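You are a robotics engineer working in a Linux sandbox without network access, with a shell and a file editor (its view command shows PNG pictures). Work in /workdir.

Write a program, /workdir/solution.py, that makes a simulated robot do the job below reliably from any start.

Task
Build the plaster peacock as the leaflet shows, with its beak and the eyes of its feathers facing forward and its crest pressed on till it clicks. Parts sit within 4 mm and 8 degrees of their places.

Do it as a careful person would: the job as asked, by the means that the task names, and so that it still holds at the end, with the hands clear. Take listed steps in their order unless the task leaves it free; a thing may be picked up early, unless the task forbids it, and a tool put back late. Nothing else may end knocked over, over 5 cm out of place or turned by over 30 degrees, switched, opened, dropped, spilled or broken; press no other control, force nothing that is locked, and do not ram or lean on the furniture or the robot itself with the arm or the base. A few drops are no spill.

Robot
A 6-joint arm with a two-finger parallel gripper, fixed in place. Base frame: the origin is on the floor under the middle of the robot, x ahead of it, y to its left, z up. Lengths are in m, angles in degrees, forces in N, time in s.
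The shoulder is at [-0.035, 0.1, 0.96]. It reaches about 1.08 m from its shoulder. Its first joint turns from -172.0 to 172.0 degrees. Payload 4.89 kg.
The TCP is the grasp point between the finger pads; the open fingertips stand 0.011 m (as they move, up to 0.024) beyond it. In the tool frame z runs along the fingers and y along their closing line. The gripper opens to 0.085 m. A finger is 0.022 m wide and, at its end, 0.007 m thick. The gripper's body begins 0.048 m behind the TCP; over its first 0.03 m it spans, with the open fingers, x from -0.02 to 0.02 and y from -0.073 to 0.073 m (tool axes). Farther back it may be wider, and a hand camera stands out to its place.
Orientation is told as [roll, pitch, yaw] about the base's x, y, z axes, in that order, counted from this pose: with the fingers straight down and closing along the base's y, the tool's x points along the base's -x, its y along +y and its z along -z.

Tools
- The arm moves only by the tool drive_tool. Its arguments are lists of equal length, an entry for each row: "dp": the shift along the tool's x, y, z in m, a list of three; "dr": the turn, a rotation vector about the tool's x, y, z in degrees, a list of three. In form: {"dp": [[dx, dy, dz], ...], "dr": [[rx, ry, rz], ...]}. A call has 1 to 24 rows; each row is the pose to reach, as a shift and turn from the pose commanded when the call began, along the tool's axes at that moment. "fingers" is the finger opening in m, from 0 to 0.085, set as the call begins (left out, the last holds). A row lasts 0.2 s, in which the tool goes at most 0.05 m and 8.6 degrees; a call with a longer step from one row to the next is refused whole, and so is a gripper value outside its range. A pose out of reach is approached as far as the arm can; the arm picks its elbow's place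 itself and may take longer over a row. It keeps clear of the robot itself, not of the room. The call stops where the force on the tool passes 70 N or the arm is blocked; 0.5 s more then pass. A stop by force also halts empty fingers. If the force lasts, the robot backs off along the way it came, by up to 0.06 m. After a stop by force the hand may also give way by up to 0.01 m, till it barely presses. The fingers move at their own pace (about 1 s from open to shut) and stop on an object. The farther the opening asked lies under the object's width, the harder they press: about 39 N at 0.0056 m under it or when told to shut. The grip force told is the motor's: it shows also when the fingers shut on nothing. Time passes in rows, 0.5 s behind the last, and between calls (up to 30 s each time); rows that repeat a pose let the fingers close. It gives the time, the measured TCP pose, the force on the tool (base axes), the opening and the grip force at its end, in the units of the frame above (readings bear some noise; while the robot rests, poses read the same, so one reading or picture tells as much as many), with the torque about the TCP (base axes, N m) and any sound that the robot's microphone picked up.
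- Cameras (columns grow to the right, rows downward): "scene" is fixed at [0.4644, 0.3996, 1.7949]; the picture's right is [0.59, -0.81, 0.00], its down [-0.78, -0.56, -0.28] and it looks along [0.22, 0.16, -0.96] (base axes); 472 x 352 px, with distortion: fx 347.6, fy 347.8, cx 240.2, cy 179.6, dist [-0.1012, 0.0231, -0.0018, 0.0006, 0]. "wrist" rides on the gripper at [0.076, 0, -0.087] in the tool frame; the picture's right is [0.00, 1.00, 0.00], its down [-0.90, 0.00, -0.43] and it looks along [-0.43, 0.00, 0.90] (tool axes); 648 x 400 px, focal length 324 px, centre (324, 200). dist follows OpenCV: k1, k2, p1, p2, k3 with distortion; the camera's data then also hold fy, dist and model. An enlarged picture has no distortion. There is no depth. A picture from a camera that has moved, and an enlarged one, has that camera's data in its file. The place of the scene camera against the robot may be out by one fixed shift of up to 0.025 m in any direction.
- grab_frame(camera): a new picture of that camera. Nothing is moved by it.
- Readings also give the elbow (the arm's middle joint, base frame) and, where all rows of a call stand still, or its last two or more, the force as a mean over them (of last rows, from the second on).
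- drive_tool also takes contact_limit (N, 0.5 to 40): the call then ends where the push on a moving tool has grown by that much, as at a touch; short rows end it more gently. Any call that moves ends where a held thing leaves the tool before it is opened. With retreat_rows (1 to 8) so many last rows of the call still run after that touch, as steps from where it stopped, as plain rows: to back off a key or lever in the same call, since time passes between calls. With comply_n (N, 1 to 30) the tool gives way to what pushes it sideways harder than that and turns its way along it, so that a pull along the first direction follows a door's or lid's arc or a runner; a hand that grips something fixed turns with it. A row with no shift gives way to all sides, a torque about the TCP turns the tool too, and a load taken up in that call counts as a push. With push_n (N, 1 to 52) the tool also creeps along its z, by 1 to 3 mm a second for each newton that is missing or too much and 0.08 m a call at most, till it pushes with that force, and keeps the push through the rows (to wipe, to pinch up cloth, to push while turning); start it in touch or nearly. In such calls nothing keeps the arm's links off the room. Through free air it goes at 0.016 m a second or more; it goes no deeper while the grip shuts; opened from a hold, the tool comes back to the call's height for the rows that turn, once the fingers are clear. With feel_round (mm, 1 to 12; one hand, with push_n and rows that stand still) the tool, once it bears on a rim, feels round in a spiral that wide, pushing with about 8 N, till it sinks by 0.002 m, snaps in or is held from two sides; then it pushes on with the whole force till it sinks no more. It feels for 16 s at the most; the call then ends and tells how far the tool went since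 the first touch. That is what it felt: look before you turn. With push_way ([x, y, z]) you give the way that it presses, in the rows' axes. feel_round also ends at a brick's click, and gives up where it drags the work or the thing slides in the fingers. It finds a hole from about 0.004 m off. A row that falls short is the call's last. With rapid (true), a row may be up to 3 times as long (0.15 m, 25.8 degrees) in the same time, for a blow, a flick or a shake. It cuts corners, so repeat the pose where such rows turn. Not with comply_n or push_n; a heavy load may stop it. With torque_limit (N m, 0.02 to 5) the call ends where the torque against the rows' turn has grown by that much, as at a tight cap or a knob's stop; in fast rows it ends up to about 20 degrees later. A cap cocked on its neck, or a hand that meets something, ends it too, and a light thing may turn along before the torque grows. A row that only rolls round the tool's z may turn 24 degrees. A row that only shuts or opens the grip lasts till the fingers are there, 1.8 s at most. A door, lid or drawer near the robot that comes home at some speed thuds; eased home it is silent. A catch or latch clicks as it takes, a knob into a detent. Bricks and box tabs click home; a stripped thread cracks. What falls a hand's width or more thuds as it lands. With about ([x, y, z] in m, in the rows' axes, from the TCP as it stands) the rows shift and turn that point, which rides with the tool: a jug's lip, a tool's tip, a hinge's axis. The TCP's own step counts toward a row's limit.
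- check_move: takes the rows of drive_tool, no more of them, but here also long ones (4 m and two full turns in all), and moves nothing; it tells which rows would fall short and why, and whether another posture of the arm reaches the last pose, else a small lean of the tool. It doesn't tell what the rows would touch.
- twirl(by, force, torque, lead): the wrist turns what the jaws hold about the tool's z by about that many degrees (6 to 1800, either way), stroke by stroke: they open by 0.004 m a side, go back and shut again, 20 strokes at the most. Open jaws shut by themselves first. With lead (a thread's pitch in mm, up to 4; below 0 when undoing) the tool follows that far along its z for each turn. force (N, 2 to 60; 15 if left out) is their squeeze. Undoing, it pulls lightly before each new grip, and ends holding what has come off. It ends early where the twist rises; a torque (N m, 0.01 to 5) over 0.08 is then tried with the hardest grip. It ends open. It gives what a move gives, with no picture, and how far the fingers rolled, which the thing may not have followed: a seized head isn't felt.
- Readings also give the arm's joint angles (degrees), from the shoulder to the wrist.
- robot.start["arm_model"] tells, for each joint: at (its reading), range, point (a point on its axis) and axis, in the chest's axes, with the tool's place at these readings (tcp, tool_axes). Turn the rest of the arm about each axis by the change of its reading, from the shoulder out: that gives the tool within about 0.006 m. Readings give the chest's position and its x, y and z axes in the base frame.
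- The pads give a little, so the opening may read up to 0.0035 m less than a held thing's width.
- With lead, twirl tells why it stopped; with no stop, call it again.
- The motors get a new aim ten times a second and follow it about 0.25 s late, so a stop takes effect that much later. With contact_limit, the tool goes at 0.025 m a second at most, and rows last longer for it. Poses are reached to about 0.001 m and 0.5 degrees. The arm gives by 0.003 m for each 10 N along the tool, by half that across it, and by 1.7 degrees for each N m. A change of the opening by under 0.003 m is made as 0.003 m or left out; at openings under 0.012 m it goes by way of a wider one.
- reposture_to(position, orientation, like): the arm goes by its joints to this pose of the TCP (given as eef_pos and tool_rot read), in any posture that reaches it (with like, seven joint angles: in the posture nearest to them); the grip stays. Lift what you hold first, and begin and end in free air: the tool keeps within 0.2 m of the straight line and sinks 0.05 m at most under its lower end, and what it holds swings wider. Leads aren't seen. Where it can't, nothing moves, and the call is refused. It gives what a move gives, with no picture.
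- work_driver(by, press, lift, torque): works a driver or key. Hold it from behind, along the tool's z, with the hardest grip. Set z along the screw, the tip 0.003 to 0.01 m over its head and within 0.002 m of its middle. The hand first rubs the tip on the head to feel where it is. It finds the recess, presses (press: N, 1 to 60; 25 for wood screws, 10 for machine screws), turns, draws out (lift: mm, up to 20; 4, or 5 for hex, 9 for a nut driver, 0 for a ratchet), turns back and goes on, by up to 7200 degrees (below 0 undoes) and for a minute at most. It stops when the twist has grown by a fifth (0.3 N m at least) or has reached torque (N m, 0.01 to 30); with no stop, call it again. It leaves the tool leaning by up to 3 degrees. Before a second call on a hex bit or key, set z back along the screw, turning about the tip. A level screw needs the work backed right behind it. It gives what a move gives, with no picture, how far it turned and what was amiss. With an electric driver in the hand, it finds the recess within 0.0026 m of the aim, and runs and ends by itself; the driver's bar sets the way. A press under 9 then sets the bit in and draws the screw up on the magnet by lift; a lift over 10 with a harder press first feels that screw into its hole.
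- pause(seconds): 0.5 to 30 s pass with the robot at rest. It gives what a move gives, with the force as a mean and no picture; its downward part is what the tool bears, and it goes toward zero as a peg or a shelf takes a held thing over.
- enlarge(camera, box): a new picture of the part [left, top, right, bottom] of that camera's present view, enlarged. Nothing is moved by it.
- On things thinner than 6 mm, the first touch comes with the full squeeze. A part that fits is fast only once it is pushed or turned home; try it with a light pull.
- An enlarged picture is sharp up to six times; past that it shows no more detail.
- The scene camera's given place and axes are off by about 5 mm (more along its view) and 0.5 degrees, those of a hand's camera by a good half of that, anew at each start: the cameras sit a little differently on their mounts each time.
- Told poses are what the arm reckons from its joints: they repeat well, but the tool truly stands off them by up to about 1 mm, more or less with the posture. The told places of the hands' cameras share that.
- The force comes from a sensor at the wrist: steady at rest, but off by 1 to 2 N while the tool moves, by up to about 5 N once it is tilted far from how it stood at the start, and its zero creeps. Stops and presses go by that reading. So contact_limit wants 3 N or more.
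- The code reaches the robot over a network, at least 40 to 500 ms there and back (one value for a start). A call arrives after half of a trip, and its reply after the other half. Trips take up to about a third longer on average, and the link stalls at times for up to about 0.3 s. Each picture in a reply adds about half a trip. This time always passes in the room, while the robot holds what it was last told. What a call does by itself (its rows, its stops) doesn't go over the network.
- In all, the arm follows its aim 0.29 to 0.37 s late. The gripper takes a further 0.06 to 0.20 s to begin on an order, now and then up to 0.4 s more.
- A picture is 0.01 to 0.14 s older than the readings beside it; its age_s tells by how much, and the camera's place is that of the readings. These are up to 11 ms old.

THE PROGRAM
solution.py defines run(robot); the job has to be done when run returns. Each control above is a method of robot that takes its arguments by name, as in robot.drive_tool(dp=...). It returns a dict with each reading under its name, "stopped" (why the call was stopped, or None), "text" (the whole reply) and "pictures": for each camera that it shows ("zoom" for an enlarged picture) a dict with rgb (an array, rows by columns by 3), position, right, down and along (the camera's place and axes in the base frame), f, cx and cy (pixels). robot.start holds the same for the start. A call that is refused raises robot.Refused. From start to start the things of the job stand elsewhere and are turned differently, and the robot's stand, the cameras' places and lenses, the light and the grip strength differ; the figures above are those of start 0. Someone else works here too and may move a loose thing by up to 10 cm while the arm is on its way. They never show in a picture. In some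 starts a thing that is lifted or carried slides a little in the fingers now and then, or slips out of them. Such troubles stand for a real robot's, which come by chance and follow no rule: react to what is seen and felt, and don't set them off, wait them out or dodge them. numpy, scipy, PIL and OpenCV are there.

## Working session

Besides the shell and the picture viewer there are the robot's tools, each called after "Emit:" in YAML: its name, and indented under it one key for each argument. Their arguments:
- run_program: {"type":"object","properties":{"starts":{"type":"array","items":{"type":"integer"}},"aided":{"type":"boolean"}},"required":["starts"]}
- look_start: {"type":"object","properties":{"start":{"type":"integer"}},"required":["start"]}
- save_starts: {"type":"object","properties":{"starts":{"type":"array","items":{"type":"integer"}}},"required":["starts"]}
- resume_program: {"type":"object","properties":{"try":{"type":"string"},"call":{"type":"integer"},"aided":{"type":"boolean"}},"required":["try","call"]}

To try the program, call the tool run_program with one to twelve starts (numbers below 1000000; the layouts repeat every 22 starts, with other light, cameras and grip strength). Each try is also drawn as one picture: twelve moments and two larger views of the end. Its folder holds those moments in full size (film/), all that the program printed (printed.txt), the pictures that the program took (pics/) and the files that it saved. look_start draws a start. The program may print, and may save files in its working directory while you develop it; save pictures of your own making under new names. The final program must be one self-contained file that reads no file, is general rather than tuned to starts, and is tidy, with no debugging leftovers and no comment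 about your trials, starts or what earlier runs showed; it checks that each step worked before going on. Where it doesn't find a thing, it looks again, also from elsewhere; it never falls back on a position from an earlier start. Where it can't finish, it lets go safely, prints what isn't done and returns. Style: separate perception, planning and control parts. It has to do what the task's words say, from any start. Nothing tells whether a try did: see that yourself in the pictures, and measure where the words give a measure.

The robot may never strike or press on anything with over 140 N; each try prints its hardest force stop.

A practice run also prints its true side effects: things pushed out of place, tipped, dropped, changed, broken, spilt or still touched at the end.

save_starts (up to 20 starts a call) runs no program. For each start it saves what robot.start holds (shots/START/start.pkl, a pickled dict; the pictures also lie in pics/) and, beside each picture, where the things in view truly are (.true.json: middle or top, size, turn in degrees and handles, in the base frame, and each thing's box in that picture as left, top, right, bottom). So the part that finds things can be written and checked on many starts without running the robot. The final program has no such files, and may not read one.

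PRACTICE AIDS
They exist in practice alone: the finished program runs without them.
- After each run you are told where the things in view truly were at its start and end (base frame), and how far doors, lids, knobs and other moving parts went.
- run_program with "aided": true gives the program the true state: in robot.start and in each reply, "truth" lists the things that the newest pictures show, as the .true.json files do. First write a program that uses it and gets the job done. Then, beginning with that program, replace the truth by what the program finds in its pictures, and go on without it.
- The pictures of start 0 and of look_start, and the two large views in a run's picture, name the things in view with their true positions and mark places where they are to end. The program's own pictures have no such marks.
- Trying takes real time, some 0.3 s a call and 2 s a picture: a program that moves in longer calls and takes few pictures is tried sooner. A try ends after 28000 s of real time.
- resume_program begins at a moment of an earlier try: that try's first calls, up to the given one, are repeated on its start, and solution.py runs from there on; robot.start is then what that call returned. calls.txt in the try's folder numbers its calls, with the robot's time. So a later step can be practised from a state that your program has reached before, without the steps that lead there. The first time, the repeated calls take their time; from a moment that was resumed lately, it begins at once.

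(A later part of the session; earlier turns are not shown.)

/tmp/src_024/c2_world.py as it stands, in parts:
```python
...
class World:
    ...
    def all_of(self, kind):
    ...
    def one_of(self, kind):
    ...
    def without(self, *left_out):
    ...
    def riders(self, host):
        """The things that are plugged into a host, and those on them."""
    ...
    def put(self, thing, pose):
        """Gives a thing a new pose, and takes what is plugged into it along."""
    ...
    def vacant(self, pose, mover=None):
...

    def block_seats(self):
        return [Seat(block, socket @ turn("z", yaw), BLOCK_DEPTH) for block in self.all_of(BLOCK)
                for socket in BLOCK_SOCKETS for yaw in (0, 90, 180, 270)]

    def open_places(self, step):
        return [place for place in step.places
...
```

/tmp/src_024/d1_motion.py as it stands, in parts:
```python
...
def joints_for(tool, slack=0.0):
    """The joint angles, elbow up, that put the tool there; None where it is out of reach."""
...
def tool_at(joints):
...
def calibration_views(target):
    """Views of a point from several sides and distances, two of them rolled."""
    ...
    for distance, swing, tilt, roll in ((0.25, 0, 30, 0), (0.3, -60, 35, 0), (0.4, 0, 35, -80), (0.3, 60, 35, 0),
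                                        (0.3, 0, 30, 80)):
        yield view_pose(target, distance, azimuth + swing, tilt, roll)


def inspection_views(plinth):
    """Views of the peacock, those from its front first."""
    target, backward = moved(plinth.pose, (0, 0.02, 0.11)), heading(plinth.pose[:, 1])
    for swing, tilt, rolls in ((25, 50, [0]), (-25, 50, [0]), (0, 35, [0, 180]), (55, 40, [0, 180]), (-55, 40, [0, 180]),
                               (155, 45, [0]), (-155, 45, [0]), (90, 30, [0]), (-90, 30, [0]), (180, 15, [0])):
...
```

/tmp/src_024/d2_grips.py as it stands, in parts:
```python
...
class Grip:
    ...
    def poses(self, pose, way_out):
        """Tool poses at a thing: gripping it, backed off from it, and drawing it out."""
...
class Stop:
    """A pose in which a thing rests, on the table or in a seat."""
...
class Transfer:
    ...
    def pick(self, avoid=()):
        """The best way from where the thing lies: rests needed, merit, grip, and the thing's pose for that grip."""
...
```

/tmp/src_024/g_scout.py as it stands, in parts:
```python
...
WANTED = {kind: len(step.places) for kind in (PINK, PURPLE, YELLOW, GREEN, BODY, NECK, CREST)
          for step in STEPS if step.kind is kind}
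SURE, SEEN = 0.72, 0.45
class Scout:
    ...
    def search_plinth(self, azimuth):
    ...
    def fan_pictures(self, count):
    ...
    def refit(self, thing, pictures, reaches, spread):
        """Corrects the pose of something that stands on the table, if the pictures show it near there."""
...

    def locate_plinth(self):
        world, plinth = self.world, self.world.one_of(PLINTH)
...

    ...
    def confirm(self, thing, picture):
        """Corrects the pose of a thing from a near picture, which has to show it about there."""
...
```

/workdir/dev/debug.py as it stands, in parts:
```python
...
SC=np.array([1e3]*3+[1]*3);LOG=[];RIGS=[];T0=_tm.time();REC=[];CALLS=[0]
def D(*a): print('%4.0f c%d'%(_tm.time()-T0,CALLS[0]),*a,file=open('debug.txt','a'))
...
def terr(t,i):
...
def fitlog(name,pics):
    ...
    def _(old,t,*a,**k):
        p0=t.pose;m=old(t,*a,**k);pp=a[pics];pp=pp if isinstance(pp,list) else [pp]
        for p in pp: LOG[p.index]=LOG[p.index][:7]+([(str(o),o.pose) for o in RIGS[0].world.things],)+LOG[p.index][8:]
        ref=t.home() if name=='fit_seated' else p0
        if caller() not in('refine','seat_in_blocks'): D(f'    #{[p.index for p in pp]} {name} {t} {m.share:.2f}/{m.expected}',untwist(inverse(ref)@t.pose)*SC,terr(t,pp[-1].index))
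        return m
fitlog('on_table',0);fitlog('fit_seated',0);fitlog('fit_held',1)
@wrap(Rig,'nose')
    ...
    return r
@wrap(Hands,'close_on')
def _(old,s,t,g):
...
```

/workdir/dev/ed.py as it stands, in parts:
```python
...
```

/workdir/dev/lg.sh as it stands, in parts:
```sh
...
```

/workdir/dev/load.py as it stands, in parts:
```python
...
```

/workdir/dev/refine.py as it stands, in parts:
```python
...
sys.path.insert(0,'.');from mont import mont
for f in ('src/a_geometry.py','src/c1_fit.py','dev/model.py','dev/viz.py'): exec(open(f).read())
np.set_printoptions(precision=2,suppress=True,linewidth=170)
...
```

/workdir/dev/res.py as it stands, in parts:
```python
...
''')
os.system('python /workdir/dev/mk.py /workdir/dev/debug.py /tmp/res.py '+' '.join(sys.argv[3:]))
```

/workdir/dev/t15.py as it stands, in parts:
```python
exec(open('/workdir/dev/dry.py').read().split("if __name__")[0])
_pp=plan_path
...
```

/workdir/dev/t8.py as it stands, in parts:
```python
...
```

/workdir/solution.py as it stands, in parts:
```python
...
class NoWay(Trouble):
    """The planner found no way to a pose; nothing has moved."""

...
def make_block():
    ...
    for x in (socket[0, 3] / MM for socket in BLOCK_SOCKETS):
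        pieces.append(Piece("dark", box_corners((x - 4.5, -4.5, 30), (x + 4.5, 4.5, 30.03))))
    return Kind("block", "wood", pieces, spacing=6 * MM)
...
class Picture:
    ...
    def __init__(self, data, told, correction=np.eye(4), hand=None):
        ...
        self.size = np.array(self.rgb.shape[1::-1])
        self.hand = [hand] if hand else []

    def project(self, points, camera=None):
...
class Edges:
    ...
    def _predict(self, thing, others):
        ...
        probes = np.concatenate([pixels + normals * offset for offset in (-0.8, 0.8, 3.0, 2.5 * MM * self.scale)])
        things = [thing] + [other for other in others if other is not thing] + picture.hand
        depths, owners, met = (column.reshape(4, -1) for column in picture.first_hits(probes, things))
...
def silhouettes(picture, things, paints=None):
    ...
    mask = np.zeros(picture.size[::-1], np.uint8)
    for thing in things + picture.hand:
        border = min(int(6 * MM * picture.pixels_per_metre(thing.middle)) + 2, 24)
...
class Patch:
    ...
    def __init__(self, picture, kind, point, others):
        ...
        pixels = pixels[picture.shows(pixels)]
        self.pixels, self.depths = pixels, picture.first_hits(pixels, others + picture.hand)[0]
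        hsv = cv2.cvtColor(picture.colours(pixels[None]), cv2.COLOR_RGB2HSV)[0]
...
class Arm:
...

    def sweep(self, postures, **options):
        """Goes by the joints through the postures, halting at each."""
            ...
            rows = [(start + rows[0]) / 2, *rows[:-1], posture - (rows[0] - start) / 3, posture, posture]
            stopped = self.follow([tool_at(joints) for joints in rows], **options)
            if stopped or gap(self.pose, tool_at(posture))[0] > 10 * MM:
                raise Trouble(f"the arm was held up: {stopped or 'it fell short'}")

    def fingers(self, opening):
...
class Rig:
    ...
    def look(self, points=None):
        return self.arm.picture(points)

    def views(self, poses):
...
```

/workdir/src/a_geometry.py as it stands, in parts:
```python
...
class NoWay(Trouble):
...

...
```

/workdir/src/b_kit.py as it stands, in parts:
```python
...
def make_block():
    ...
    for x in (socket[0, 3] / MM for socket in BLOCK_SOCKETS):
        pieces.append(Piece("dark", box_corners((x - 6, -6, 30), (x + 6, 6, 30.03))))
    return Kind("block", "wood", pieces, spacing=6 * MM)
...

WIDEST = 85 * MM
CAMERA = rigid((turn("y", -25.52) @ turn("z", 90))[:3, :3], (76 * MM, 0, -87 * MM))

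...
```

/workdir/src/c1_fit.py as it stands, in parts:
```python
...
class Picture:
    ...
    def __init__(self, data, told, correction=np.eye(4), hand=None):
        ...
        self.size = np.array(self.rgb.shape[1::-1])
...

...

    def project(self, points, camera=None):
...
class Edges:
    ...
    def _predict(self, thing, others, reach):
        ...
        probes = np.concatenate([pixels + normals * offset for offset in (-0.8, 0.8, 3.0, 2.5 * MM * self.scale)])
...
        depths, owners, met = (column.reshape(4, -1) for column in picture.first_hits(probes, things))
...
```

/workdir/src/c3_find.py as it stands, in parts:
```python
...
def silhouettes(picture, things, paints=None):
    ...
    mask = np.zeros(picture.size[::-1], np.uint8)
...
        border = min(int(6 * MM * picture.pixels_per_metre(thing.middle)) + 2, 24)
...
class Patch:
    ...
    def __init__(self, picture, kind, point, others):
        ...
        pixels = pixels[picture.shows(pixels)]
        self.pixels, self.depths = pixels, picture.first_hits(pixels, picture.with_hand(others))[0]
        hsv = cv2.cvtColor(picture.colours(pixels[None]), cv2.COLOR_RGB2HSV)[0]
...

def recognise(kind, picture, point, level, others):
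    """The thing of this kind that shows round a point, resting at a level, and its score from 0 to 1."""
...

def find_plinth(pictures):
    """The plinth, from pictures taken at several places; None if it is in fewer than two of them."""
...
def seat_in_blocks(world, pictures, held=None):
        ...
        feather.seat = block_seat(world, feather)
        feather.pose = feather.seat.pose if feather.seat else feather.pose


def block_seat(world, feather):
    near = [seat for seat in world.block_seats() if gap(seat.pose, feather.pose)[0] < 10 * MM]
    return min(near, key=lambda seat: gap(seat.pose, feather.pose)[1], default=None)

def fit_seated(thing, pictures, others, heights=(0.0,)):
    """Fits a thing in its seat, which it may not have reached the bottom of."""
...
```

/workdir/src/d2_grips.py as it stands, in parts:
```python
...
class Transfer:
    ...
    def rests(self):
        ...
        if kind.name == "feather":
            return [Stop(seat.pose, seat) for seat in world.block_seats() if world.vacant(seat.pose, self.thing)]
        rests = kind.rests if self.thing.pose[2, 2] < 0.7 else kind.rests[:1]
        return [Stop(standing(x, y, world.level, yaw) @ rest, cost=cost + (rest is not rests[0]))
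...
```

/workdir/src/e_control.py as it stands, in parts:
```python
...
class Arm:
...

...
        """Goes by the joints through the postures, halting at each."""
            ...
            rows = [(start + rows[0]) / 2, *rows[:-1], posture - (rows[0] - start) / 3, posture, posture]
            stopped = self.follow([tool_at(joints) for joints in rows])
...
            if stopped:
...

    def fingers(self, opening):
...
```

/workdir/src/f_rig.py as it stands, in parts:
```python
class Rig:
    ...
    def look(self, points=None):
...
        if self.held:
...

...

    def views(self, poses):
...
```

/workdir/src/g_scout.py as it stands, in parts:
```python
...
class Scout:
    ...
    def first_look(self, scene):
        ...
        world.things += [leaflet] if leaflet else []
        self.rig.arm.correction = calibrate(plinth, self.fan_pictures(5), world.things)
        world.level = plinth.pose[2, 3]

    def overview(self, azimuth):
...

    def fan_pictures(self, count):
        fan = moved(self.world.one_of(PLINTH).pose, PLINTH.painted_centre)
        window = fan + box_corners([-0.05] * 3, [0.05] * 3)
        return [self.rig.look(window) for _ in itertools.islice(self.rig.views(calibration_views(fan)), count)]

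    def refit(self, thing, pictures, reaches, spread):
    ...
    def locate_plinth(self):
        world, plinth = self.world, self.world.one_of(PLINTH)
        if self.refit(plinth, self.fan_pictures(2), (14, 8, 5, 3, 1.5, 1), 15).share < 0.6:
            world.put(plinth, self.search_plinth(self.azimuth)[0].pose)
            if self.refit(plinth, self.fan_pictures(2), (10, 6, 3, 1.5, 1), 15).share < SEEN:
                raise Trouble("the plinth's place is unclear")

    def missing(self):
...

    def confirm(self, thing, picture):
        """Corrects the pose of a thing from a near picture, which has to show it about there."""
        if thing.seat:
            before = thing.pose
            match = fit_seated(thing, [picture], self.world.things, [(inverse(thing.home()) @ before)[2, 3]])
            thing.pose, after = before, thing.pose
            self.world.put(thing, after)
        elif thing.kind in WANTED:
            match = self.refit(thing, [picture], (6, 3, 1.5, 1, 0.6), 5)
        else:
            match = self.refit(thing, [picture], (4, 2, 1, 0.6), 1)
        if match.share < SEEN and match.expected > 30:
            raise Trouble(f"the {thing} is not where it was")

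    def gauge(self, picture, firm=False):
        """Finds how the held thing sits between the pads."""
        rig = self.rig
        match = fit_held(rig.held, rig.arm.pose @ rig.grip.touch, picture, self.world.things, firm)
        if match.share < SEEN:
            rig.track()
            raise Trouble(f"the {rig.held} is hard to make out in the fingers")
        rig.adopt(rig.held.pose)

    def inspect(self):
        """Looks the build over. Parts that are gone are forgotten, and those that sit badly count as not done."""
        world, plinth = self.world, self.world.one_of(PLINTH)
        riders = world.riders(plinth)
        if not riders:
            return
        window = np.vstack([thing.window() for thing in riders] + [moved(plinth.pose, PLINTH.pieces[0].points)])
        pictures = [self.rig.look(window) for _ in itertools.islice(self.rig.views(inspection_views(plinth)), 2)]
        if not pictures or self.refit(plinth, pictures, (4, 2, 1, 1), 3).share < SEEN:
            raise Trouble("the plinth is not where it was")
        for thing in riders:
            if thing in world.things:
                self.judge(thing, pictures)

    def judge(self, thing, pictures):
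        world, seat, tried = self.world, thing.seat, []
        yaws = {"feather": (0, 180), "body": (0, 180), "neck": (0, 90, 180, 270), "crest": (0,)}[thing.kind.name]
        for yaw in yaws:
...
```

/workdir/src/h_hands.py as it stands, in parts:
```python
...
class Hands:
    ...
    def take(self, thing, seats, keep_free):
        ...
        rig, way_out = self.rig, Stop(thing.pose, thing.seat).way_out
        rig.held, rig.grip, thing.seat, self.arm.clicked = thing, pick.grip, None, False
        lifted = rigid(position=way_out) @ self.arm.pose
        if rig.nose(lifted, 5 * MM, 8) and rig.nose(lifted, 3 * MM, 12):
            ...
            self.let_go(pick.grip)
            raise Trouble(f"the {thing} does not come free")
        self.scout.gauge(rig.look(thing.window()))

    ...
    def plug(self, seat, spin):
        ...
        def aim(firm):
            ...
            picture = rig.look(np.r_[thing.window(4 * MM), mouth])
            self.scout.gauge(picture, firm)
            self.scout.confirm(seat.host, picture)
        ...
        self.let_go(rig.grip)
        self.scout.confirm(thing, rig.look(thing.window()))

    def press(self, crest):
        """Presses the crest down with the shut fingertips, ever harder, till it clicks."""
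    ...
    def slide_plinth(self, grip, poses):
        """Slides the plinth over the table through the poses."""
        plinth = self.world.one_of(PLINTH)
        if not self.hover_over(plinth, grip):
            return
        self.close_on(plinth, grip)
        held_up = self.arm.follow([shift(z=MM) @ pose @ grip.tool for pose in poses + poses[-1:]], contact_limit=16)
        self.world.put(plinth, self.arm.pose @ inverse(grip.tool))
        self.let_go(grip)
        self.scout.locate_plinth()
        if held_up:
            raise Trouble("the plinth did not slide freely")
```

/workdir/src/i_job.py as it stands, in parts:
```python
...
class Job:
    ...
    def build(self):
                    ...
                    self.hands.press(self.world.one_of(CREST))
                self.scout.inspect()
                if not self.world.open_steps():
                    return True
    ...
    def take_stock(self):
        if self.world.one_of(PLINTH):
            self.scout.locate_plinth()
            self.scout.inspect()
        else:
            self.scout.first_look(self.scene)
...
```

```bash
cd /workdir && python - <<'EOF'
exec(open('/workdir/dev/ed.py').read())
# --- the held thing in pictures
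sub('c1_fit.py','''        self.hand = [hand] if hand else []
''','''        self.hand, self.load = [hand] if hand else [], {}

    def with_hand(self, things):
        """The things and the hand; what it held is put where it was when the picture was taken."""
        return [self.load.get(thing, thing) for thing in things] + self.hand
''')
sub('c1_fit.py','things = [thing] + [other for other in others if other is not thing] + picture.hand','things = [thing] + picture.with_hand(other for other in others if other is not thing)')
sub('c3_find.py','for thing in things + picture.hand:','for thing in picture.with_hand(things):')
sub('c3_find.py','picture.first_hits(pixels, others + picture.hand)[0]','picture.first_hits(pixels, picture.with_hand(others))[0]')
sub('f_rig.py','''        return self.arm.picture(points)
''','''        picture = self.arm.picture(points)
        if self.held:
            picture.load = {self.held: copy.copy(self.held)}
        return picture

    def looks(self, poses, points, count):
        """Pictures of the points from the first few poses that it can get to; the camera looks past a held thing."""
        nod = CAMERA @ turn("x", -15 if self.held else 0) @ inverse(CAMERA)
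        return [self.look(points) for _ in itertools.islice(self.views(pose @ nod for pose in poses), count)]
''')
sub('e_control.py','''            if stopped or gap(self.pose, tool_at(posture))[0] > 10 * MM:
                raise Trouble(f"the arm was held up: {stopped or 'it fell short'}")
''','''            if not stopped and gap(self.pose, tool_at(posture))[0] > 4 * MM:
                stopped = self.line(tool_at(posture))
            if stopped:
                raise Trouble(f"the arm was held up: {stopped}")
            if gap(self.pose, tool_at(posture))[0] > 10 * MM:
                raise NoWay("the arm fell short of a pose")
''')
sub('e_control.py','def sweep(self, postures, **options):','def sweep(self, postures):')
sub('e_control.py','for joints in rows], **options)','for joints in rows])')
sub('a_geometry.py','"""The planner found no way to a pose; nothing has moved."""','"""There is no way to a pose."""')
sub('b_kit.py','box_corners((x - 4.5, -4.5, 30), (x + 4.5, 4.5, 30.03))','box_corners((x - 6, -6, 30), (x + 6, 6, 30.03))')
EOF
cat > /tmp/a.py <<'EOF'
exec(open('/workdir/dev/load.py').read());exec(open('/workdir/dev/draw.py').read())
for d,i in (('023_start134',40),('023_start134',42),('023_start141',84),('023_start141',119),('023_start141',122)):
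    l=pickle.load(open(f'runs/{d}/log.pkl','rb'))[i];p=as_picture(l);th=[Thing(kind_of(a),b) for a,b in l[7]]
    for b in th:
        if b.kind is BLOCK:
            e=Edges(b,p,th,2*MM);m=e.misses(b.pose)/e.scale*1e3;k=(e.paints=='dark')[e.seen]
            if k.any(): print(d,i,k.sum(),np.median(m[k]),m[k].mean())
EOF
python /tmp/a.py
```

```text
023_start134 40 27 1.1402321113155058 0.9461405114386577
023_start134 42 20 1.107598965903137 0.8931038215962536
023_start141 84 28 1.1816261557430325 1.1461800737645234
023_start141 119 7 0.11486269918364563 0.028373427532904432
023_start141 122 7 1.1025037717862947 1.5183046908104874
023_start141 122 12 0.4030829850159394 0.15315471993000856
```

```bash
cd /workdir && python - <<'EOF'
exec(open('/workdir/dev/ed.py').read())
sub('b_kit.py','box_corners((x - 6, -6, 30), (x + 6, 6, 30.03))','box_corners((x - 5, -5, 30), (x + 5, 5, 30.03))')
s=open('/workdir/src/c3_find.py').read()
a=s.index('def recognise(');b=s.index('def find_plinth(')
s=s[:a]+'''def in_block(feather, pictures, others):
    """Fits a feather in a drying block, whose sockets are wide enough for it to lean."""
    spread = (0.7 * MM, 0.7 * MM, 0.4 * MM, 3, 3, 3)
    return fit(feather, pictures, others, spread, pivot=feather.pose @ shift(z=BLOCK_DEPTH / 2))


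def resting_poses(patch, point, level):
    """Guesses at a thing that rests at a level and shows round a point."""
    kind, picture = patch.kind, patch.picture
    for rest in kind.rests[:1] if kind is PLINTH else kind.rests:
        for yaw in range(0, 15 if kind.turned and abs(rest[2, 2]) > 0.9 else 360, 15):
            pose = standing(0, 0, level, yaw) @ rest
            centre = moved(pose, kind.painted_centre)
            yield patch.centred(rigid(position=picture.on_level(picture.project(point), centre[2]) - centre) @ pose)


def leaning_poses(patch, point, others):
    """Guesses at a feather that leans in one of the blocks and shows round a point."""
    kind, picture, waist = patch.kind, patch.picture, shift(z=BLOCK_DEPTH / 2)
    for seat in block_seats(others if kind.name == "feather" else []):
        middle = moved(seat.pose, kind.painted_centre)
        if math.dist(*picture.project([middle, point])) < 35 * MM * picture.pixels_per_metre(middle):
            for across, along in itertools.product((-8, 0, 8), repeat=2):
                if across or along:
                    yield seat.pose @ waist @ turn("x", across) @ turn("y", along) @ inverse(waist)


def recognise(kind, picture, point, level, others):
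    """The thing of this kind that shows round a point, resting at a level or in a block, and its score from 0 to 1."""
    patch, results = Patch(picture, kind, point, others), []

    def refine(start, method):
        thing = Thing(kind, start)
        match = method(thing, [picture], others)
        results.append((patch.agreement(thing.pose) - 0.03 * (method is in_block), match, thing, method))

    def best():
        most = max(20, *(result[1].expected for result in results))
        return max(results, key=lambda result: result[0] + result[1].evidence / most / 3)

    for method, guesses, count in ((on_table, resting_poses(patch, point, level), 5),
                                   (in_block, leaning_poses(patch, point, others), 2)):
        starts = []
        for pose in sorted(guesses, key=patch.agreement, reverse=True):
            if len(starts) < count and all(gap(pose, other)[1] > 40 for other in starts):
                starts.append(pose)
                refine(pose, method)
    _, _, thing, method = best()
    refine(kind.laid(thing.pose @ turn("z", 180), moved(thing.pose, kind.points)[:, 2].min()), method)
    agreement, match, thing, _ = best()
    sight = unit(picture.camera[:3, 3] - thing.middle)
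    if kind.name == "feather" and abs(sight @ thing.pose[:3, 1]) < 0.2:  # Seen edge-on, it may face either way.
        return thing, 0.0
    return thing, (agreement + match.share) / 2


'''+s[b:]
a=s.index('def fit_seated(')
s=s[:a]+'''def fit_seated(thing, pictures, others, heights):
    """Fits a thing in its seat, which it may not have reached the bottom of; the likeliest height comes first."""
    home, results = thing.home(), []
    spread = (0.7 * MM, 0.7 * MM, 2 * MM, 2, 2, 0.01 if thing.kind.turned else 2)
    reaches = np.array([4, 2, 1, 0.6] if thing.kind.name == "feather" else [2, 1.2, 0.6]) * MM
    for height in heights:
        thing.pose = home @ shift(z=height)
        match = fit(thing, pictures, others, spread, reaches, home @ shift(z=thing.seat.depth * 0.7))
        results.append((match, thing.pose))
        if match.share > 0.85:
            break
    match, thing.pose = max(results, key=lambda result: result[0].evidence)
    return match


def fit_held(thing, pivot, picture, others, known=False, firm=False):
    """Fits a thing between the pads, where it may have slid or swung.

    `known` says that it has been measured there before, and `firm` that its depth is known by touch.
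    """
    start, results = thing.pose, []
    spread = np.array([2 * MM, 0.5 * MM, (0.2 if firm else 1.5) * MM, 1, 3, 0.01 if thing.kind.turned else 1])
    guesses = itertools.product((0,) if firm else (0, 6, 12, 18), (0, -5, 5, -10, 10, -17, 17, -25, 25))
    guesses = [(0.1 * bool(slide or swing) + slide / 150 + abs(swing) / 100, slide, swing, 1) for slide, swing in guesses]
    for doubt, slide, swing, freedom in sorted(guesses + [(-0.06, 0, 0, 0.25)] * known):
        thing.pose = pivot @ turn("y", swing) @ shift(z=slide * MM) @ inverse(pivot) @ start
        match = fit(thing, [picture], others, spread * freedom, np.array([6, 3, 1.5, 0.8, 0.6]) * MM, pivot)
        tip = thing.kind.name == "feather" and match.at_foot >= 2
        results.append((match.share + 0.5 * tip - doubt, match, thing.pose))
        if freedom == 1 and match.share + 0.2 * tip > 0.9:
            break
    _, match, thing.pose = max(results, key=lambda result: result[0])
    return match
'''
s=s.replace('''        feather.pose = feather.seat.pose if feather.seat else feather.pose
''','''        if feather.seat and lean(feather.pose[:3, 2]) < 1.5:
            feather.pose = feather.seat.pose
''').replace('near = [seat for seat in world.block_seats() if','near = [seat for seat in block_seats(world.things) if')
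open('/workdir/src/c3_find.py','w').write(s)
sub('c2_world.py','''    def block_seats(self):
        return [Seat(block, socket @ turn("z", yaw), BLOCK_DEPTH) for block in self.all_of(BLOCK)
                for socket in BLOCK_SOCKETS for yaw in (0, 90, 180, 270)]

''','')
sub('b_kit.py','''WIDEST = 85 * MM
''','''def block_seats(things):
    return [Seat(block, socket @ turn("z", yaw), BLOCK_DEPTH) for block in things if block.kind is BLOCK
            for socket in BLOCK_SOCKETS for yaw in (0, 90, 180, 270)]


WIDEST = 85 * MM
''')
sub('d2_grips.py','''            return [Stop(seat.pose, seat) for seat in world.block_seats() if world.vacant(seat.pose, self.thing)]
''','''            return [Stop(seat.pose, seat) for seat in block_seats(world.things) if world.vacant(seat.pose, self.thing)]
''')
sub('d1_motion.py','''                                        (0.3, 0, 30, 80)):
''','''                                        (0.3, 0, 30, 80), (0.35, -35, 52, 0), (0.35, 35, 52, 0), (0.3, 0, 55, 0)):
''')
sub('d1_motion.py','''def inspection_views(plinth):
    """Views of the peacock, those from its front first."""
    target, backward = moved(plinth.pose, (0, 0.02, 0.11)), heading(plinth.pose[:, 1])
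''','''def face_views(thing, target):
    """Slanting views of a thing's front, then of its back, then steeper ones from its sides."""
    backward = heading(thing.pose[:, 1])
''')
sub('g_scout.py','''        self.rig.arm.correction = calibrate(plinth, self.fan_pictures(5), world.things)
        world.level = plinth.pose[2, 3]
''','''        pictures = self.fan_pictures(5, 0.05)
        self.rig.arm.correction = calibrate(plinth, pictures, world.things)
        world.level = plinth.pose[2, 3]
        if len(pictures) < 3 or any(Match(*Edges(plinth, picture, world.things, MM).counts(plinth.pose)).share < SEEN
                                    for picture in pictures):
            world.things = []
            raise Trouble("the pictures of the plinth do not agree")
''')
sub('g_scout.py','''    def fan_pictures(self, count):
        fan = moved(self.world.one_of(PLINTH).pose, PLINTH.painted_centre)
        window = fan + box_corners([-0.05] * 3, [0.05] * 3)
        return [self.rig.look(window) for _ in itertools.islice(self.rig.views(calibration_views(fan)), count)]
''','''    def fan_pictures(self, count, size):
        fan = moved(self.world.one_of(PLINTH).pose, PLINTH.painted_centre)
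        return self.rig.looks(calibration_views(fan), fan + box_corners([-size] * 3, [size] * 3), count)
''')
sub('g_scout.py','''        world, plinth = self.world, self.world.one_of(PLINTH)
        if self.refit(plinth, self.fan_pictures(2), (14, 8, 5, 3, 1.5, 1), 15).share < 0.6:
            world.put(plinth, self.search_plinth(self.azimuth)[0].pose)
            if self.refit(plinth, self.fan_pictures(2), (10, 6, 3, 1.5, 1), 15).share < SEEN:
                raise Trouble("the plinth's place is unclear")
''','''        plinth = self.world.one_of(PLINTH)

        def share():
            pictures = self.fan_pictures(2, 0.08)
            return self.refit(plinth, pictures, (20, 12, 8, 5, 3, 1.5, 1), 15).share if pictures else 0.0

        if share() < 0.55:
            found = self.search_plinth(self.azimuth)[0]
            self.world.put(plinth, standing(*found.pose[:2, 3], self.world.level, heading(found.pose[:, 0])))
            if share() < SEEN:
                raise Trouble("the plinth's place is unclear")
''')
s=open('/workdir/src/g_scout.py').read()
a=s.index('    def confirm(')
s=s[:a]+'''    def confirm(self, thing, picture):
        """Corrects the pose of a thing from a near picture, which has to show it about there."""
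        before = thing.pose
        if not thing.seat:
            near = thing.kind in WANTED
            match = self.refit(thing, [picture], (6, 3, 1.5, 1, 0.6) if near else (4, 2, 1, 0.6), 5 if near else 1)
        elif thing.seat.host.kind is BLOCK:
            match = in_block(thing, [picture], self.world.things)
        else:
            match = fit_seated(thing, [picture], self.world.things, [(inverse(thing.home()) @ before)[2, 3]])
        thing.pose, after = before, thing.pose
        if match.share < SEEN and match.expected > 30:
            raise Trouble(f"the {thing} is not where it was")
        if thing.seat:
            self.world.put(thing, after)
        else:
            thing.pose = after

    def gauge(self, picture, known=True, firm=False):
        """Finds how the held thing sits between the pads."""
        rig = self.rig
        match = fit_held(rig.held, rig.arm.pose @ rig.grip.touch, picture, self.world.things, known, firm)
        if match.share < 0.33:
            rig.track()
            raise Trouble(f"the {rig.held} is hard to make out in the fingers")
        rig.adopt(rig.held.pose)

    def review(self, feather):
        """Finds how a feather has come to lean in a block."""
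        world = self.world
        for _ in itertools.islice(self.rig.views(face_views(feather, feather.middle)), 4):
            picture = self.rig.look(feather.window(25 * MM))
            found, score = recognise(feather.kind, picture, feather.middle, world.level, world.without(feather))
            if score > SURE and gap(found.pose, feather.pose)[1] < 25:
                feather.pose = found.pose
                return
        raise Trouble(f"the {feather} is not to be seen in the block")

    def inspect(self, parts):
        """Looks built-in parts over. Those that are gone are forgotten; those that sit badly count as not done."""
        plinth = self.world.one_of(PLINTH)
        window = np.vstack([thing.window() for thing in parts] + [moved(plinth.pose, PLINTH.pieces[0].points)])
        pictures = self.rig.looks(face_views(plinth, moved(plinth.pose, (0, 0.02, 0.11))), window, 2)
        if not pictures or self.refit(plinth, pictures, (4, 2, 1, 1), 3).share < SEEN:
            raise Trouble("the plinth is not where it was")
        for thing in parts:
            if thing in self.world.things:
                self.judge(thing, pictures)

    def judge(self, thing, pictures):
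        world, seat, tried = self.world, thing.seat, []
        yaws = {"feather": (0, 180), "body": (0, 180), "neck": (0, 90, 180, 270), "crest": (0,)}[thing.kind.name]
        for yaw in yaws:
            thing.seat = Seat(seat.host, seat.place @ turn("z", yaw), seat.depth) if yaw else seat
            match = fit_seated(thing, pictures, world.things, np.linspace(0, seat.depth, 5))
            tried.append((match.evidence - 15 * bool(yaw), match, thing.seat, thing.pose))
        _, match, thing.seat, thing.pose = max(tried, key=lambda result: result[0])
        off = inverse(thing.home()) @ thing.pose
        allowed = 5.5 * MM if thing.kind is CREST and not self.rig.arm.clicked else 3.5 * MM
        if match.share < SEEN:
            print(f"The {thing} is no longer in its seat.")
            world.things = world.without(thing, *world.riders(thing))
        elif thing.seat is not seat or np.linalg.norm(off[:3, 3]) > allowed or lean(off[:3, 2]) > 7:
            print(f"The {thing} does not sit right.")
            thing.seat = Seat(seat.host, thing.seat.place.copy(), seat.depth)
'''
open('/workdir/src/g_scout.py','w').write(s)
sub('h_hands.py','''        rig.held, rig.grip, thing.seat, self.arm.clicked = thing, pick.grip, None, False
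''','''        rig.held, rig.grip, thing.seat = thing, pick.grip, None
        self.arm.clicked &= thing.kind is not CREST
''')
sub('h_hands.py','''            raise Trouble(f"the {thing} does not come free")
        self.scout.gauge(rig.look(thing.window()))''','''            raise Trouble(f"the {thing} does not come free")
        self.scout.gauge(rig.look(thing.window()), known=False)''')
sub('h_hands.py','self.scout.gauge(picture, firm)','self.scout.gauge(picture, firm=firm)')
sub('h_hands.py','''        self.scout.confirm(thing, rig.look(thing.window()))

    def press''','''        if seat.host.kind is BLOCK:
            self.scout.review(thing)
        else:
            self.scout.inspect([thing])

    def press''')
sub('i_job.py','''                self.scout.inspect()
                if not self.world''','''                self.scout.inspect(self.world.riders(self.world.one_of(PLINTH)))
                if not self.world''')
sub('i_job.py','''        if self.world.one_of(PLINTH):
            self.scout.locate_plinth()
            self.scout.inspect()
''','''        plinth = self.world.one_of(PLINTH)
        if plinth:
            self.scout.locate_plinth()
            if self.world.riders(plinth):
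                self.scout.inspect(self.world.riders(plinth))
''')
EOF
grep -n "block_seats\|inspection_views" src/*.py dev/dry.py dev/t10.py dev/t20.py dev/debug.py; sed -n '/^def face_views/,/^$/p' src/d1_motion.py; cat dev/t20.py
```

```text
src/b_kit.py:207:def block_seats(things):
src/c3_find.py:111:    for seat in block_seats(others if kind.name == "feather" else []):
src/c3_find.py:248:    near = [seat for seat in block_seats(world.things) if gap(seat.pose, feather.pose)[0] < 10 * MM]
src/d2_grips.py:139:            return [Stop(seat.pose, seat) for seat in block_seats(world.things) if world.vacant(seat.pose, self.thing)]
dev/dry.py:31:        out.append('views %d'%len(list(j.rig.views(inspection_views(w.one_of(PLINTH))))) if not w.open_steps() else 'LOOP')
def face_views(thing, target):
    """Slanting views of a thing's front, then of its back, then steeper ones from its sides."""
    backward = heading(thing.pose[:, 1])
    for swing, tilt, rolls in ((25, 50, [0]), (-25, 50, [0]), (0, 35, [0, 180]), (55, 40, [0, 180]), (-55, 40, [0, 180]),
                               (155, 45, [0]), (-155, 45, [0]), (90, 30, [0]), (-90, 30, [0]), (180, 15, [0])):
        poses = [view_pose(target, 0.3, backward + swing, tilt, roll) for roll in rolls]
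        yield next((pose for pose in poses if joints_for(pose) is not None), poses[0])
# replays in-hand fits; prints lateral / axial tip errors
exec(open('/workdir/dev/load.py').read());exec(open('/workdir/dev/draw.py').read())
from multiprocessing import Pool
if os.path.exists('/tmp/var.py') and 'v' in sys.argv: exec(open('/tmp/var.py').read())
def others_of(l,k):
    things=[Thing(kind_of(a),b) for a,b in l[7]]
    t=min((t for t in things if t.kind is k),key=lambda t:np.linalg.norm(t.middle-l[5][:3,3]))
    return [o for o in things if o is not t]
def one(a):
    run,(n,gi,P)=a;k=kind_of(n);g=grips_of(k)[gi];tool_in=g.tool;out=[]
    for i,l,tp,firm,v in P:
        if abs(v[1])>20 or abs(v[2])>20: break
        p=as_picture(l);t=Thing(k,l[5]@inverse(tool_in))
        if firm: t.pose=t.pose@shift(z=(inverse(t.pose)@tp)[2,3])
        m=fit_held(t,l[5]@g.touch,p,others_of(l,k)+[t],firm)
        tool_in=inverse(t.pose)@l[5]
        e=untwist(inverse(tp)@t.pose)*SC
        out.append((i,l[0],firm,m.share,e))
    return run,n,lean(-g.tool[:3,2]),g.touch[2,3]*1e3,out
A=[(f[10:-4],h) for f in sorted(glob.glob('holds/*.pkl')) for h in pickle.load(open(f,'rb'))]
with Pool(2) as Pl: R=Pl.map(one,A,1)
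for name in ('feather','body','neck','crest'):
    E=np.array([np.r_[o[4],o[3]] for r in R if name in r[1] for o in r[4] if o[1]=='aim'])
    print(name,len(E),'mean',E.mean(0),'sd',E.std(0),'|x|>2:',(abs(E[:,0])>2).sum(),'|x|>3:',(abs(E[:,0])>3).sum(),'minshare %.2f'%min(o[3] for r in R if name in r[1] for o in r[4]))
for run,n,ang,spot,out in R:
    if 'a' in sys.argv or any(abs(o[4][0])>2.2 and o[1]=='aim' for o in out): print(run,n[:6],'%.0f/%.0f'%(ang,spot),' '.join('%d%s(%.1f %.1f %.0f)'%(o[0],'!'*o[2],o[4][0],o[4][2],o[4][4]) for o in out))
```

```bash
cd /workdir && python - <<'EOF'
exec(open('/workdir/dev/ed.py').read())
s=open('/workdir/src/g_scout.py').read()
a=s.index('    def confirm(');b=s.index('    def gauge(')
s=s[:a]+'''    def confirm(self, thing, picture):
        """Corrects the pose of a thing from a near picture, which has to show it about there."""
        if thing.seat:
            trial, others = copy.copy(thing), self.world.without(thing)
            if thing.seat.host.kind is BLOCK:
                match = in_block(trial, [picture], others)
            else:
                match = fit_seated(trial, [picture], others, [(inverse(thing.home()) @ thing.pose)[2, 3]])
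            self.world.put(thing, trial.pose if match.share > SEEN else thing.pose)
        elif thing.kind in WANTED:
            match = self.refit(thing, [picture], (6, 3, 1.5, 1, 0.6), 5)
        else:
            match = self.refit(thing, [picture], (4, 2, 1, 0.6), 1)
        if match.share < SEEN and match.expected > 30:
            raise Trouble(f"the {thing} is not where it was")

'''+s[b:]
a=s.index('        before = thing.pose\n        thing.pose = thing.kind.laid');b=s.index('    def locate_plinth')
s=s[:a]+'''        pose, level = thing.pose, self.world.level
        trial = Thing(thing.kind, thing.kind.laid(pose, level) if pose[2, 2] < 0.9
                      else standing(*pose[:2, 3], level + thing.kind.foot, heading(pose[:, 0])))
        match = on_table(trial, pictures, self.world.without(thing), np.array(reaches) * MM, spread * MM)
        if match.share > SEEN:
            self.world.put(thing, trial.pose)
        return match

'''+s[b:]
s=s.replace('for _ in itertools.islice(self.rig.views(face_views(feather, feather.middle)), 4):','for _ in self.rig.views(face_views(feather, feather.middle)):')
open('/workdir/src/g_scout.py','w').write(s)
sub('dev/t20.py'.join(['/workdir/','']),'others_of(l,k)+[t],firm)','others_of(l,k)+[t],l[0]!="take" and "k" not in sys.argv,firm)')
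sub('/workdir/dev/dry.py','inspection_views(w.one_of(PLINTH))','face_views(w.one_of(PLINTH),moved(w.one_of(PLINTH).pose,(0,.02,.11)))')
sub('/workdir/dev/debug.py',"fitlog('on_table',0);","fitlog('on_table',0);fitlog('in_block',0);")
sub('/workdir/dev/debug.py',"""@wrap(Hands,'close_on')""","""@wrap(Arm,'follow')
def _(old,s,poses,**k):
    r=old(s,poses,**k)
    if not r and not k and gap(s.pose,poses[-1])[0]>2.5*MM: D('    SHORT',caller(),len(poses),untwist(inverse(poses[-1])@s.pose)*SC,joints_for(s.pose,50))
    return r
@wrap(Scout,'review')
def _(old,s,t):
    old(s,t);D('  review',t,untwist(inverse(t.seat.pose)@t.pose)*SC,terr(t,len(LOG)-1))
@wrap(Hands,'close_on')""")
sub('/workdir/dev/debug.py',"""[(str(o),o.pose) for o in RIGS[0].world.things],)""","""[(str(t),t.pose)]+[(str(o),p.load.get(o,o).pose) for o in RIGS[0].world.things if o is not t and not(o.kind is t.kind and gap(o.pose,p0)[0]<.004)],)""")
sub('/workdir/dev/debug.py',"""        if caller() not in('refine','seat_in_blocks'): D""","""        if caller() not in('refine','seat_in_blocks') and not(caller()=='judge' and not any(t.seat.place is q for q in PLACES)): D""")
sub('/workdir/dev/debug.py',"""        for p in pp: LOG[p.index]""","""        for p in pp if caller() not in('refine','seat_in_blocks') and not(caller()=='judge' and not any(t.seat.place is q for q in PLACES)) else []: LOG[p.index]""")
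EOF
python dev/holds.py 023_start140 023_start141 >/dev/null; ls holds; (python dev/t20.py k | head -4; python dev/t20.py) 2>&1
```

```text
020_start3.pkl
020_start6.pkl
022_start110.pkl
022_start111.pkl
022_start118.pkl
022_start124.pkl
023_start134.pkl
023_start139.pkl
023_start140.pkl
023_start141.pkl
feather 102 mean [ 0.27 -0.41  0.11  0.01 -0.01 -0.16  0.9 ] sd [2.34 0.58 1.86 0.23 1.62 0.87 0.07] |x|>2: 13 |x|>3: 6 minshare 0.64
body 8 mean [ 0.68 -1.55  0.62 -0.51 -0.91  0.37  0.86] sd [0.55 0.77 0.65 0.95 0.89 0.56 0.04] |x|>2: 0 |x|>3: 0 minshare 0.80
neck 6 mean [ 0.15 -0.57  1.75  0.7  -0.17  1.09  0.82] sd [0.82 0.57 0.44 0.35 0.55 1.52 0.07] |x|>2: 0 |x|>3: 0 minshare 0.60
crest 6 mean [ 0.19 -0.13  0.17  1.13 -0.27 -0.02  0.77] sd [0.35 0.38 0.89 2.32 0.23 0.03 0.1 ] |x|>2: 0 |x|>3: 0 minshare 0.64
feather 102 mean [ 0.19 -0.41  0.12  0.01  0.09 -0.02  0.9 ] sd [2.23 0.6  1.86 0.24 1.53 0.8  0.08] |x|>2: 13 |x|>3: 5 minshare 0.64
body 8 mean [ 0.66 -1.61  0.64 -0.51 -0.83  0.27  0.86] sd [0.48 0.77 0.66 0.9  0.87 0.63 0.05] |x|>2: 0 |x|>3: 0 minshare 0.79
neck 6 mean [ 0.18 -0.2   0.87  0.35 -0.18  0.98  0.84] sd [0.81 0.45 0.47 0.45 0.54 1.51 0.05] |x|>2: 0 |x|>3: 0 minshare 0.55
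crest 6 mean [ 0.21 -0.06  0.44  0.07 -0.24 -0.01  0.79] sd [0.33 0.35 0.56 0.78 0.17 0.03 0.09] |x|>2: 0 |x|>3: 0 minshare 0.69
start110 purple 10/12 72(-1.7 2.6 1) 74(-2.5 2.7 1) 75(-3.5 2.8 1)
start118 green  20/12 24(-0.6 -0.1 -0) 27(1.4 0.2 -1) 28(-2.7 0.3 2)
start118 green  30/0 32(3.2 -2.5 0) 34(3.0 -2.3 0) 35(3.3 -1.7 0)
start118 green  40/12 136(-14.1 -1.9 7) 138(-3.3 -3.5 -2) 140(-2.9 -3.3 -3) 141(-2.9 -3.8 -3) 142!(-0.3 -0.4 -4)
start124 purple 20/0 130(0.6 -0.8 1) 133(2.0 -1.2 0) 134(1.4 -1.3 1) 135!(1.2 -0.0 1) 148(1.2 -0.3 1) 149(1.8 0.3 0) 150!(0.9 -0.0 1) 163(2.2 -0.1 0) 164(1.2 0.5 1) 165!(1.3 -0.0 1) 178(1.9 0.7 0) 179(2.4 0.5 0) 180!(2.1 -0.0 -0) 182(0.7 -0.1 1) 183(0.2 -0.2 1)
start134 green  0/12 46(-0.8 -0.6 -1) 48(-3.4 -0.6 2) 49(-3.9 -0.6 2)
start134 green  0/12 88(26.7 -1.5 -15) 90(21.4 -3.9 -10) 91(18.9 -4.2 -8)
start139 green  20/0 35(-5.8 -0.8 5) 38(3.0 7.1 0) 39(3.1 7.0 0) 40(2.9 7.1 0)
```

```bash
cd /workdir && cat > dev/t29.py <<'EOF'
# recognise leaning feathers in 134
exec(open('/workdir/dev/load.py').read());exec(open('/workdir/dev/draw.py').read())
d='runs/023_start134';log=pickle.load(open(d+'/log.pkl','rb'));TR=pickle.load(open(d+'/truth.pkl','rb'));REC=pickle.load(open(d+'/world.pkl','rb'))[0];ims=[]
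for i,n,point,level,others in REC:
    if 50<i<90 and 'green' in n:
        th=[Thing(kind_of(a),b) for a,b in others];p=as_picture(log[i]);t0=time.time();t,sc=recognise(GREEN,p,point,level,th)
        x=min((x for x in TR[i] if 'green' in x['name']),key=lambda x:np.linalg.norm(x['centre']-t.middle))
        print(i,'%.2f'%sc,(x['centre']-t.middle)*1e3,'yaw',heading(t.pose[:,0]),x['yaw'],'tilt',lean(t.pose[:3,2]),x['tilt'],time.time()-t0,unit(p.camera[:3,3]-t.middle)@t.pose[:3,1]);ims.append(draw(p,[t]))
cv2.imwrite('m0.png',mont(ims,3))
EOF
python dev/t29.py; head -30 dev/t10.py
```

```text
60 0.00 [4.37 2.43 0.23] yaw -163.07468064901673 19.0 tilt 0.3660227922153561 11 0.4852111339569092 -0.04422647848356084
78 0.00 [10.21  3.76  0.23] yaw -163.92517025561816 19.0 tilt 0.1583901733884921 11 0.4755377769470215 -0.03241832367071063
exec(open('/workdir/dev/t8.py').read())
from multiprocessing import Pool
def one(s):
    log,REC,w=load(s);out=[]
    for i,n,point,level,others in REC:
        if n=='plinth': continue
        p=as_picture(log[i]);k=kind_of(n);others=[Thing(kind_of(a),b) for a,b in others]
        t,sc=recognise(k,p,point,level,others)
        near=min(w.all_of(k),key=lambda o:np.linalg.norm(o.middle-t.middle))
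        d=np.linalg.norm(near.middle-t.middle);a=0 if k is CREST and t.pose[2,2]>.9 else gap(near.pose,t.pose)[1]
        out.append((s,i,n,sc,d*1e3,a))
    return out
with Pool(2) as P: R=sum(P.map(one,range(22)),[])
for n in sorted({r[2] for r in R}):
    good=[r for r in R if r[2]==n and r[4]<6 and r[5]<8];bad=[r for r in R if r[2]==n and r not in good]
    print(n,'good',np.sort([r[3] for r in good])[:8],len(good))
    print('    bad',[(r[0],r[1],round(r[3],2),round(r[4]),round(r[5])) for r in sorted(bad,key=lambda r:-r[3]) if r[3]>.5 or r[4]<40][:10])
```

```bash
cd /workdir && cat > dev/t29.py <<'EOF'
# recognise leaning feathers in 134
exec(open('/workdir/dev/load.py').read());exec(open('/workdir/dev/draw.py').read())
d='runs/023_start134';log=pickle.load(open(d+'/log.pkl','rb'));TR=pickle.load(open(d+'/truth.pkl','rb'));ims=[]
th=[Thing(kind_of(a),b) for a,b in log[50][7]];th=[t for t in th if not(t.kind is GREEN and t.middle[0]>.69)]
for i in [43,47]+list(range(51,86)):
    x=[x for x in TR[i] if 'green' in x['name'] and x['centre'][0]>.69]
    if not x: continue
    x=x[0];p=as_picture(log[i]);c=np.array(x['centre'])
    if not p.shows(p.project(c),40) or i==47: continue
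    t0=time.time();t,sc=recognise(GREEN,p,c+(0,0,.015),.74,th)
    print(i,'%.2f'%sc,(x['centre']-t.middle)*1e3,'yaw %.0f'%heading(t.pose[:,0]),x['yaw'],'tilt %.1f'%lean(t.pose[:3,2]),x['tilt'],'%.1fs'%(time.time()-t0),'%.2f'%(unit(p.camera[:3,3]-t.middle)@t.pose[:3,1]),'ppm %.0f'%p.pixels_per_metre(c));ims.append(draw(p,[t],1,str(i)))
cv2.imwrite('m0.png',mont(ims[:9],3))
EOF
python dev/t29.py; time python dev/t10.py
```

```text
43 0.00 [-0.31 -0.46  1.08] yaw -161 -161.0 tilt 6.6 7 0.4s 0.12 ppm 2700
55 0.00 [3.24 3.03 1.01] yaw 15 19.0 tilt 8.0 11 0.3s 0.02 ppm 408
57 0.00 [10.61  4.1   0.  ] yaw -164 19.0 tilt 0.2 11 0.4s -0.03 ppm 1470
59 0.00 [10.21  4.03  0.  ] yaw -164 19.0 tilt 0.2 11 0.4s -0.03 ppm 1384
60 0.00 [ 5.66  2.77 -0.  ] yaw -163 19.0 tilt 0.3 11 0.5s -0.04 ppm 1541
65 0.00 [3.62 1.36 1.03] yaw 28 19.0 tilt 8.0 11 0.4s -0.00 ppm 486
67 0.80 [ 0.46 -0.01  1.61] yaw 21 19.0 tilt 11.9 11 0.4s -0.40 ppm 481
68 0.00 [-8.17 -2.29  0.  ] yaw 19 19.0 tilt 0.1 11 0.3s -0.01 ppm 1575
73 0.00 [3.27 2.83 1.01] yaw 16 19.0 tilt 8.0 11 0.4s 0.02 ppm 409
75 0.00 [ 5.63  2.54 -0.  ] yaw -163 19.0 tilt 0.3 11 0.5s -0.04 ppm 1471
76 0.00 [11.22  4.   -0.  ] yaw -164 19.0 tilt 0.1 11 0.4s -0.03 ppm 1386
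78 0.00 [5.63 2.54 0.  ] yaw -163 19.0 tilt 0.3 11 0.4s -0.04 ppm 1549
83 0.00 [ 1.3   1.91 -0.  ] yaw 21 19.0 tilt 0.4 11 0.4s -0.09 ppm 486
85 0.80 [-0.05 -0.59  1.68] yaw 21 19.0 tilt 12.6 11 0.4s -0.40 ppm 482
body good [0.8  0.84 0.86 0.86 0.86 0.89 0.9  0.91] 22
    bad []
crest good [0.89 0.9  0.91 0.92 0.92 0.92 0.93 0.94] 28
    bad []
green feather good [0.   0.   0.56 0.78 0.81 0.83 0.84 0.85] 56
    bad [(15, 27, np.float64(0.52), 91, 145), (15, 22, 0.0, 13, 177), (17, 30, 0.0, 4, 10)]
neck good [0.78 0.8  0.86 0.87 0.88 0.88 0.88 0.88] 23
    bad []
pink feather good [0.78 0.81 0.82 0.84 0.85 0.85 0.86 0.86] 44
    bad []
purple feather good [0.78 0.82 0.82 0.82 0.83 0.83 0.83 0.84] 24
    bad []
yellow feather good [0.76 0.77 0.84 0.84 0.85 0.85 0.86 0.87] 44
    bad []
real	1m16.903s
user	2m29.856s
sys	0m1.028s
```

```bash
cd /workdir && dev/lg.sh 023_start141 | grep -v 'fit_\|on_table\|nose' | head -50; cat dev/dry.py
```

```text
 0 c0 STOCK
 53 c23 #11 recognise purple feather 0.77 at [834.3 489.3 811. ] yaw -17 up 1.00
 73 c34 missing [] blocks 2 corr [-1.4 2.3 -3.8 -0.3 0.4 0.2]
 81 c34 SLIDE [ 520.7 653.4 741. -0. -0. -138.8] [520.7 623.4 741. 0. 0. 171.2]
 95 c38 TROUBLE the plinth is not where it was
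 95 c38 STOCK
 114 c49 #25 recognise plinth 0.79 at [598.3 702. 794. ] yaw -132 up 1.00
 150 c69 missing [] blocks 2 corr [-1.4 2.3 -3.8 -0.3 0.4 0.2]
 151 c69 SLIDE [ 599.6 709.3 740.9 -0. -0. -132.2] [ 464.6 604.3 740.9 -0. -0. -172.2]
 169 c78 close_on plinth cost 0.00 tool [ 0. 41.8 80. -0. 0. 0. ] w 21.9/22.4 sq 17
 221 c96 TAKE green feather 2 [316.9 741.1 811. ]
 234 c104 close_on green feather cost 0.03 tool [ 0. -0.3 94. 15.7 0. -179.3] w 8.1/8.7 sq 35
 241 c106 PUT green feather 2
 293 c121 TAKE green feather 1 [260.9 762.8 810.9]
 314 c131 close_on green feather cost 0.00 tool [ 0. -0.3 94. -0. 0. -180. ] w 8.1/8.7 sq 31
 320 c133 PUT green feather 1
 366 c147 TAKE green feather 1 [661.1 544.7 811.2]
 386 c156 close_on green feather cost 0.47 tool [ 0. -0.3 94. -0. 40. 0. ] w 8.1/8.7 sq 32
 392 c158 PUT green feather 1
 433 c172 TAKE yellow feather 2 [371.4 720.4 811.1]
 448 c181 close_on yellow feather cost 0.00 tool [ 0. -0.3 94. -0. 0. -180. ] w 8.1/8.7 sq 32
 453 c183 PUT yellow feather 2
 496 c196 TAKE yellow feather 1 [773.6 508.5 810.8]
 513 c205 close_on yellow feather cost 0.03 tool [ 0. -0.3 94. -0. -10. -0. ] w 8.1/8.7 sq 33
 518 c207 PUT yellow feather 1
 564 c221 TAKE yellow feather 1 [316.8 742.2 811.3]
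 583 c230 close_on yellow feather cost 0.13 tool [ 2.1 -0.3 105.8 15.7 -0. 179.3] w 8.1/8.7 sq 32
 589 c232 PUT yellow feather 1
 631 c245 TAKE pink feather 2 [717.2 526.5 811. ]
 654 c254 close_on pink feather cost 0.00 tool [ 0. -0.3 94. -0. 0. -180. ] w 8.1/8.7 sq 33
 660 c256 PUT pink feather 2
 720 c271 TAKE pink feather 1 [203.9 783.9 811. ]
 738 c279 close_on pink feather cost 0.10 tool [ 0. -0.3 106. -0. 0. 0. ] w 8.1/8.7 sq 33
 743 c281 PUT pink feather 1
 789 c294 TAKE purple feather 1 [831.2 491.1 811.2]
 803 c302 close_on purple feather cost 0.13 tool [ -2.1 -0.3 105.8 -0. -10. -0. ] w 8.1/8.7 sq 33
 809 c304 PUT purple feather 1
 858 c318 TAKE body 1 [430.6 895.8 762.7]
 878 c329 close_on body cost 1.27 tool [ 2.6 -4.5 30.7 19.6 25.6 -73.2] w 51.6/54.1 sq 21
 883 c331 PUT body 1
 894 c334 TROUBLE the plinth is not where it was
 894 c334 STOCK
 927 c341 TROUBLE the arm was held up: it fell short
 927 c341 STOCK
 996 c362 TROUBLE the plinth's place is unclear
 996 c362 STOCK
1073 c384 TROUBLE the plinth's place is unclear
1073 c384 PUT body 0
1109 c395 END
exec(open('/workdir/dev/t8.py').read())
from multiprocessing import Pool
class FA:
    def __init__(s): s.pose=next(overviews(50,.74));s.width=WIDEST;s.squeeze=20;s.len=0
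    def fingers(s,o): s.width=o
    def sweep(s,ps):
        for p in ps: s.pose=tool_at(p)
class FH:
    def __init__(s,rig,out): s.rig=rig;s.w=rig.world;s.failed_grips=[];s.out=out
    def take(s,t,seats,kf):
        p=Transfer(s.w,t,seats,kf).pick()
        if not p: raise NoWay('take '+str(t))
        t.pose=p.pose;r=s.rig;r.go(t.pose@p.grip.tool@shift(z=-STAND_OFF),p.grip.opening)
        r.arm.pose=rigid(position=Stop(t.pose,t.seat).way_out)@t.pose@p.grip.tool;r.held,r.grip,t.seat=t,p.grip,None;r.arm.width=p.grip.width;r.track()
        s.out.append(f'{str(t)[:2]}{p.grip.cost:.1f}')
    def put(s,seats,kf):
        r=s.rig;t=r.held;st=Transfer(s.w,t,seats,kf).drop(r.grip)
        if not st: raise NoWay('put '+str(t))
        r.go(rigid(position=st.way_out)@st.pose@r.grip.tool);t.pose=st.pose;t.seat=st.seat;r.held=None
        r.arm.pose=st.pose@r.grip.tool@shift(z=-STAND_OFF);r.arm.width=r.grip.opening
        if not st.seat or st.seat.host.kind is BLOCK: s.out.append('REST')
    def slide_plinth(s,g,poses):
        r=s.rig;r.go(poses[0]@g.tool@shift(z=-STAND_OFF),g.opening);s.w.put(s.w.one_of(PLINTH),poses[-1]);r.arm.pose=poses[-1]@g.tool@shift(z=-STAND_OFF);s.out.append('SLIDE%.0f'%heading(poses[-1][:,0]))
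def dry(w):
    out=[];j=Job.__new__(Job);j.rig=Rig.__new__(Rig);j.rig.arm=FA();j.rig.world=j.world=w;j.rig.held=j.rig.grip=None
    j.hands=FH(j.rig,out);j.site_ready=False;j.clearing=None;t0=time.process_time()
    try:
        for n in range(70):
            if not w.open_steps(): break
            j.advance(w.open_steps()[0])
        out.append('views %d'%len(list(j.rig.views(face_views(w.one_of(PLINTH),moved(w.one_of(PLINTH).pose,(0,.02,.11)))))) if not w.open_steps() else 'LOOP')
    except Trouble as e: out.append(f'FAIL {e}')
    return f'{time.process_time()-t0:.0f}s '+' '.join(out)
def one(s):
    log,REC,w=load(s)
    seat_in_blocks(w,[as_picture(l) for l in log if l[0]=='survey'])
    return f'{s} '+dry(w)
if __name__=='__main__' and 'dry' in sys.argv[0]:
  [grips_of(k) for k in (GREEN,YELLOW,PINK,PURPLE,BODY,NECK,CREST,PLINTH)];[len(seat_grips(i)) for i in range(10)]
  with Pool(2) as P:
    for r in P.imap(one,[int(a) for a in sys.argv[1:]] or range(22)): print(r,flush=True)
```

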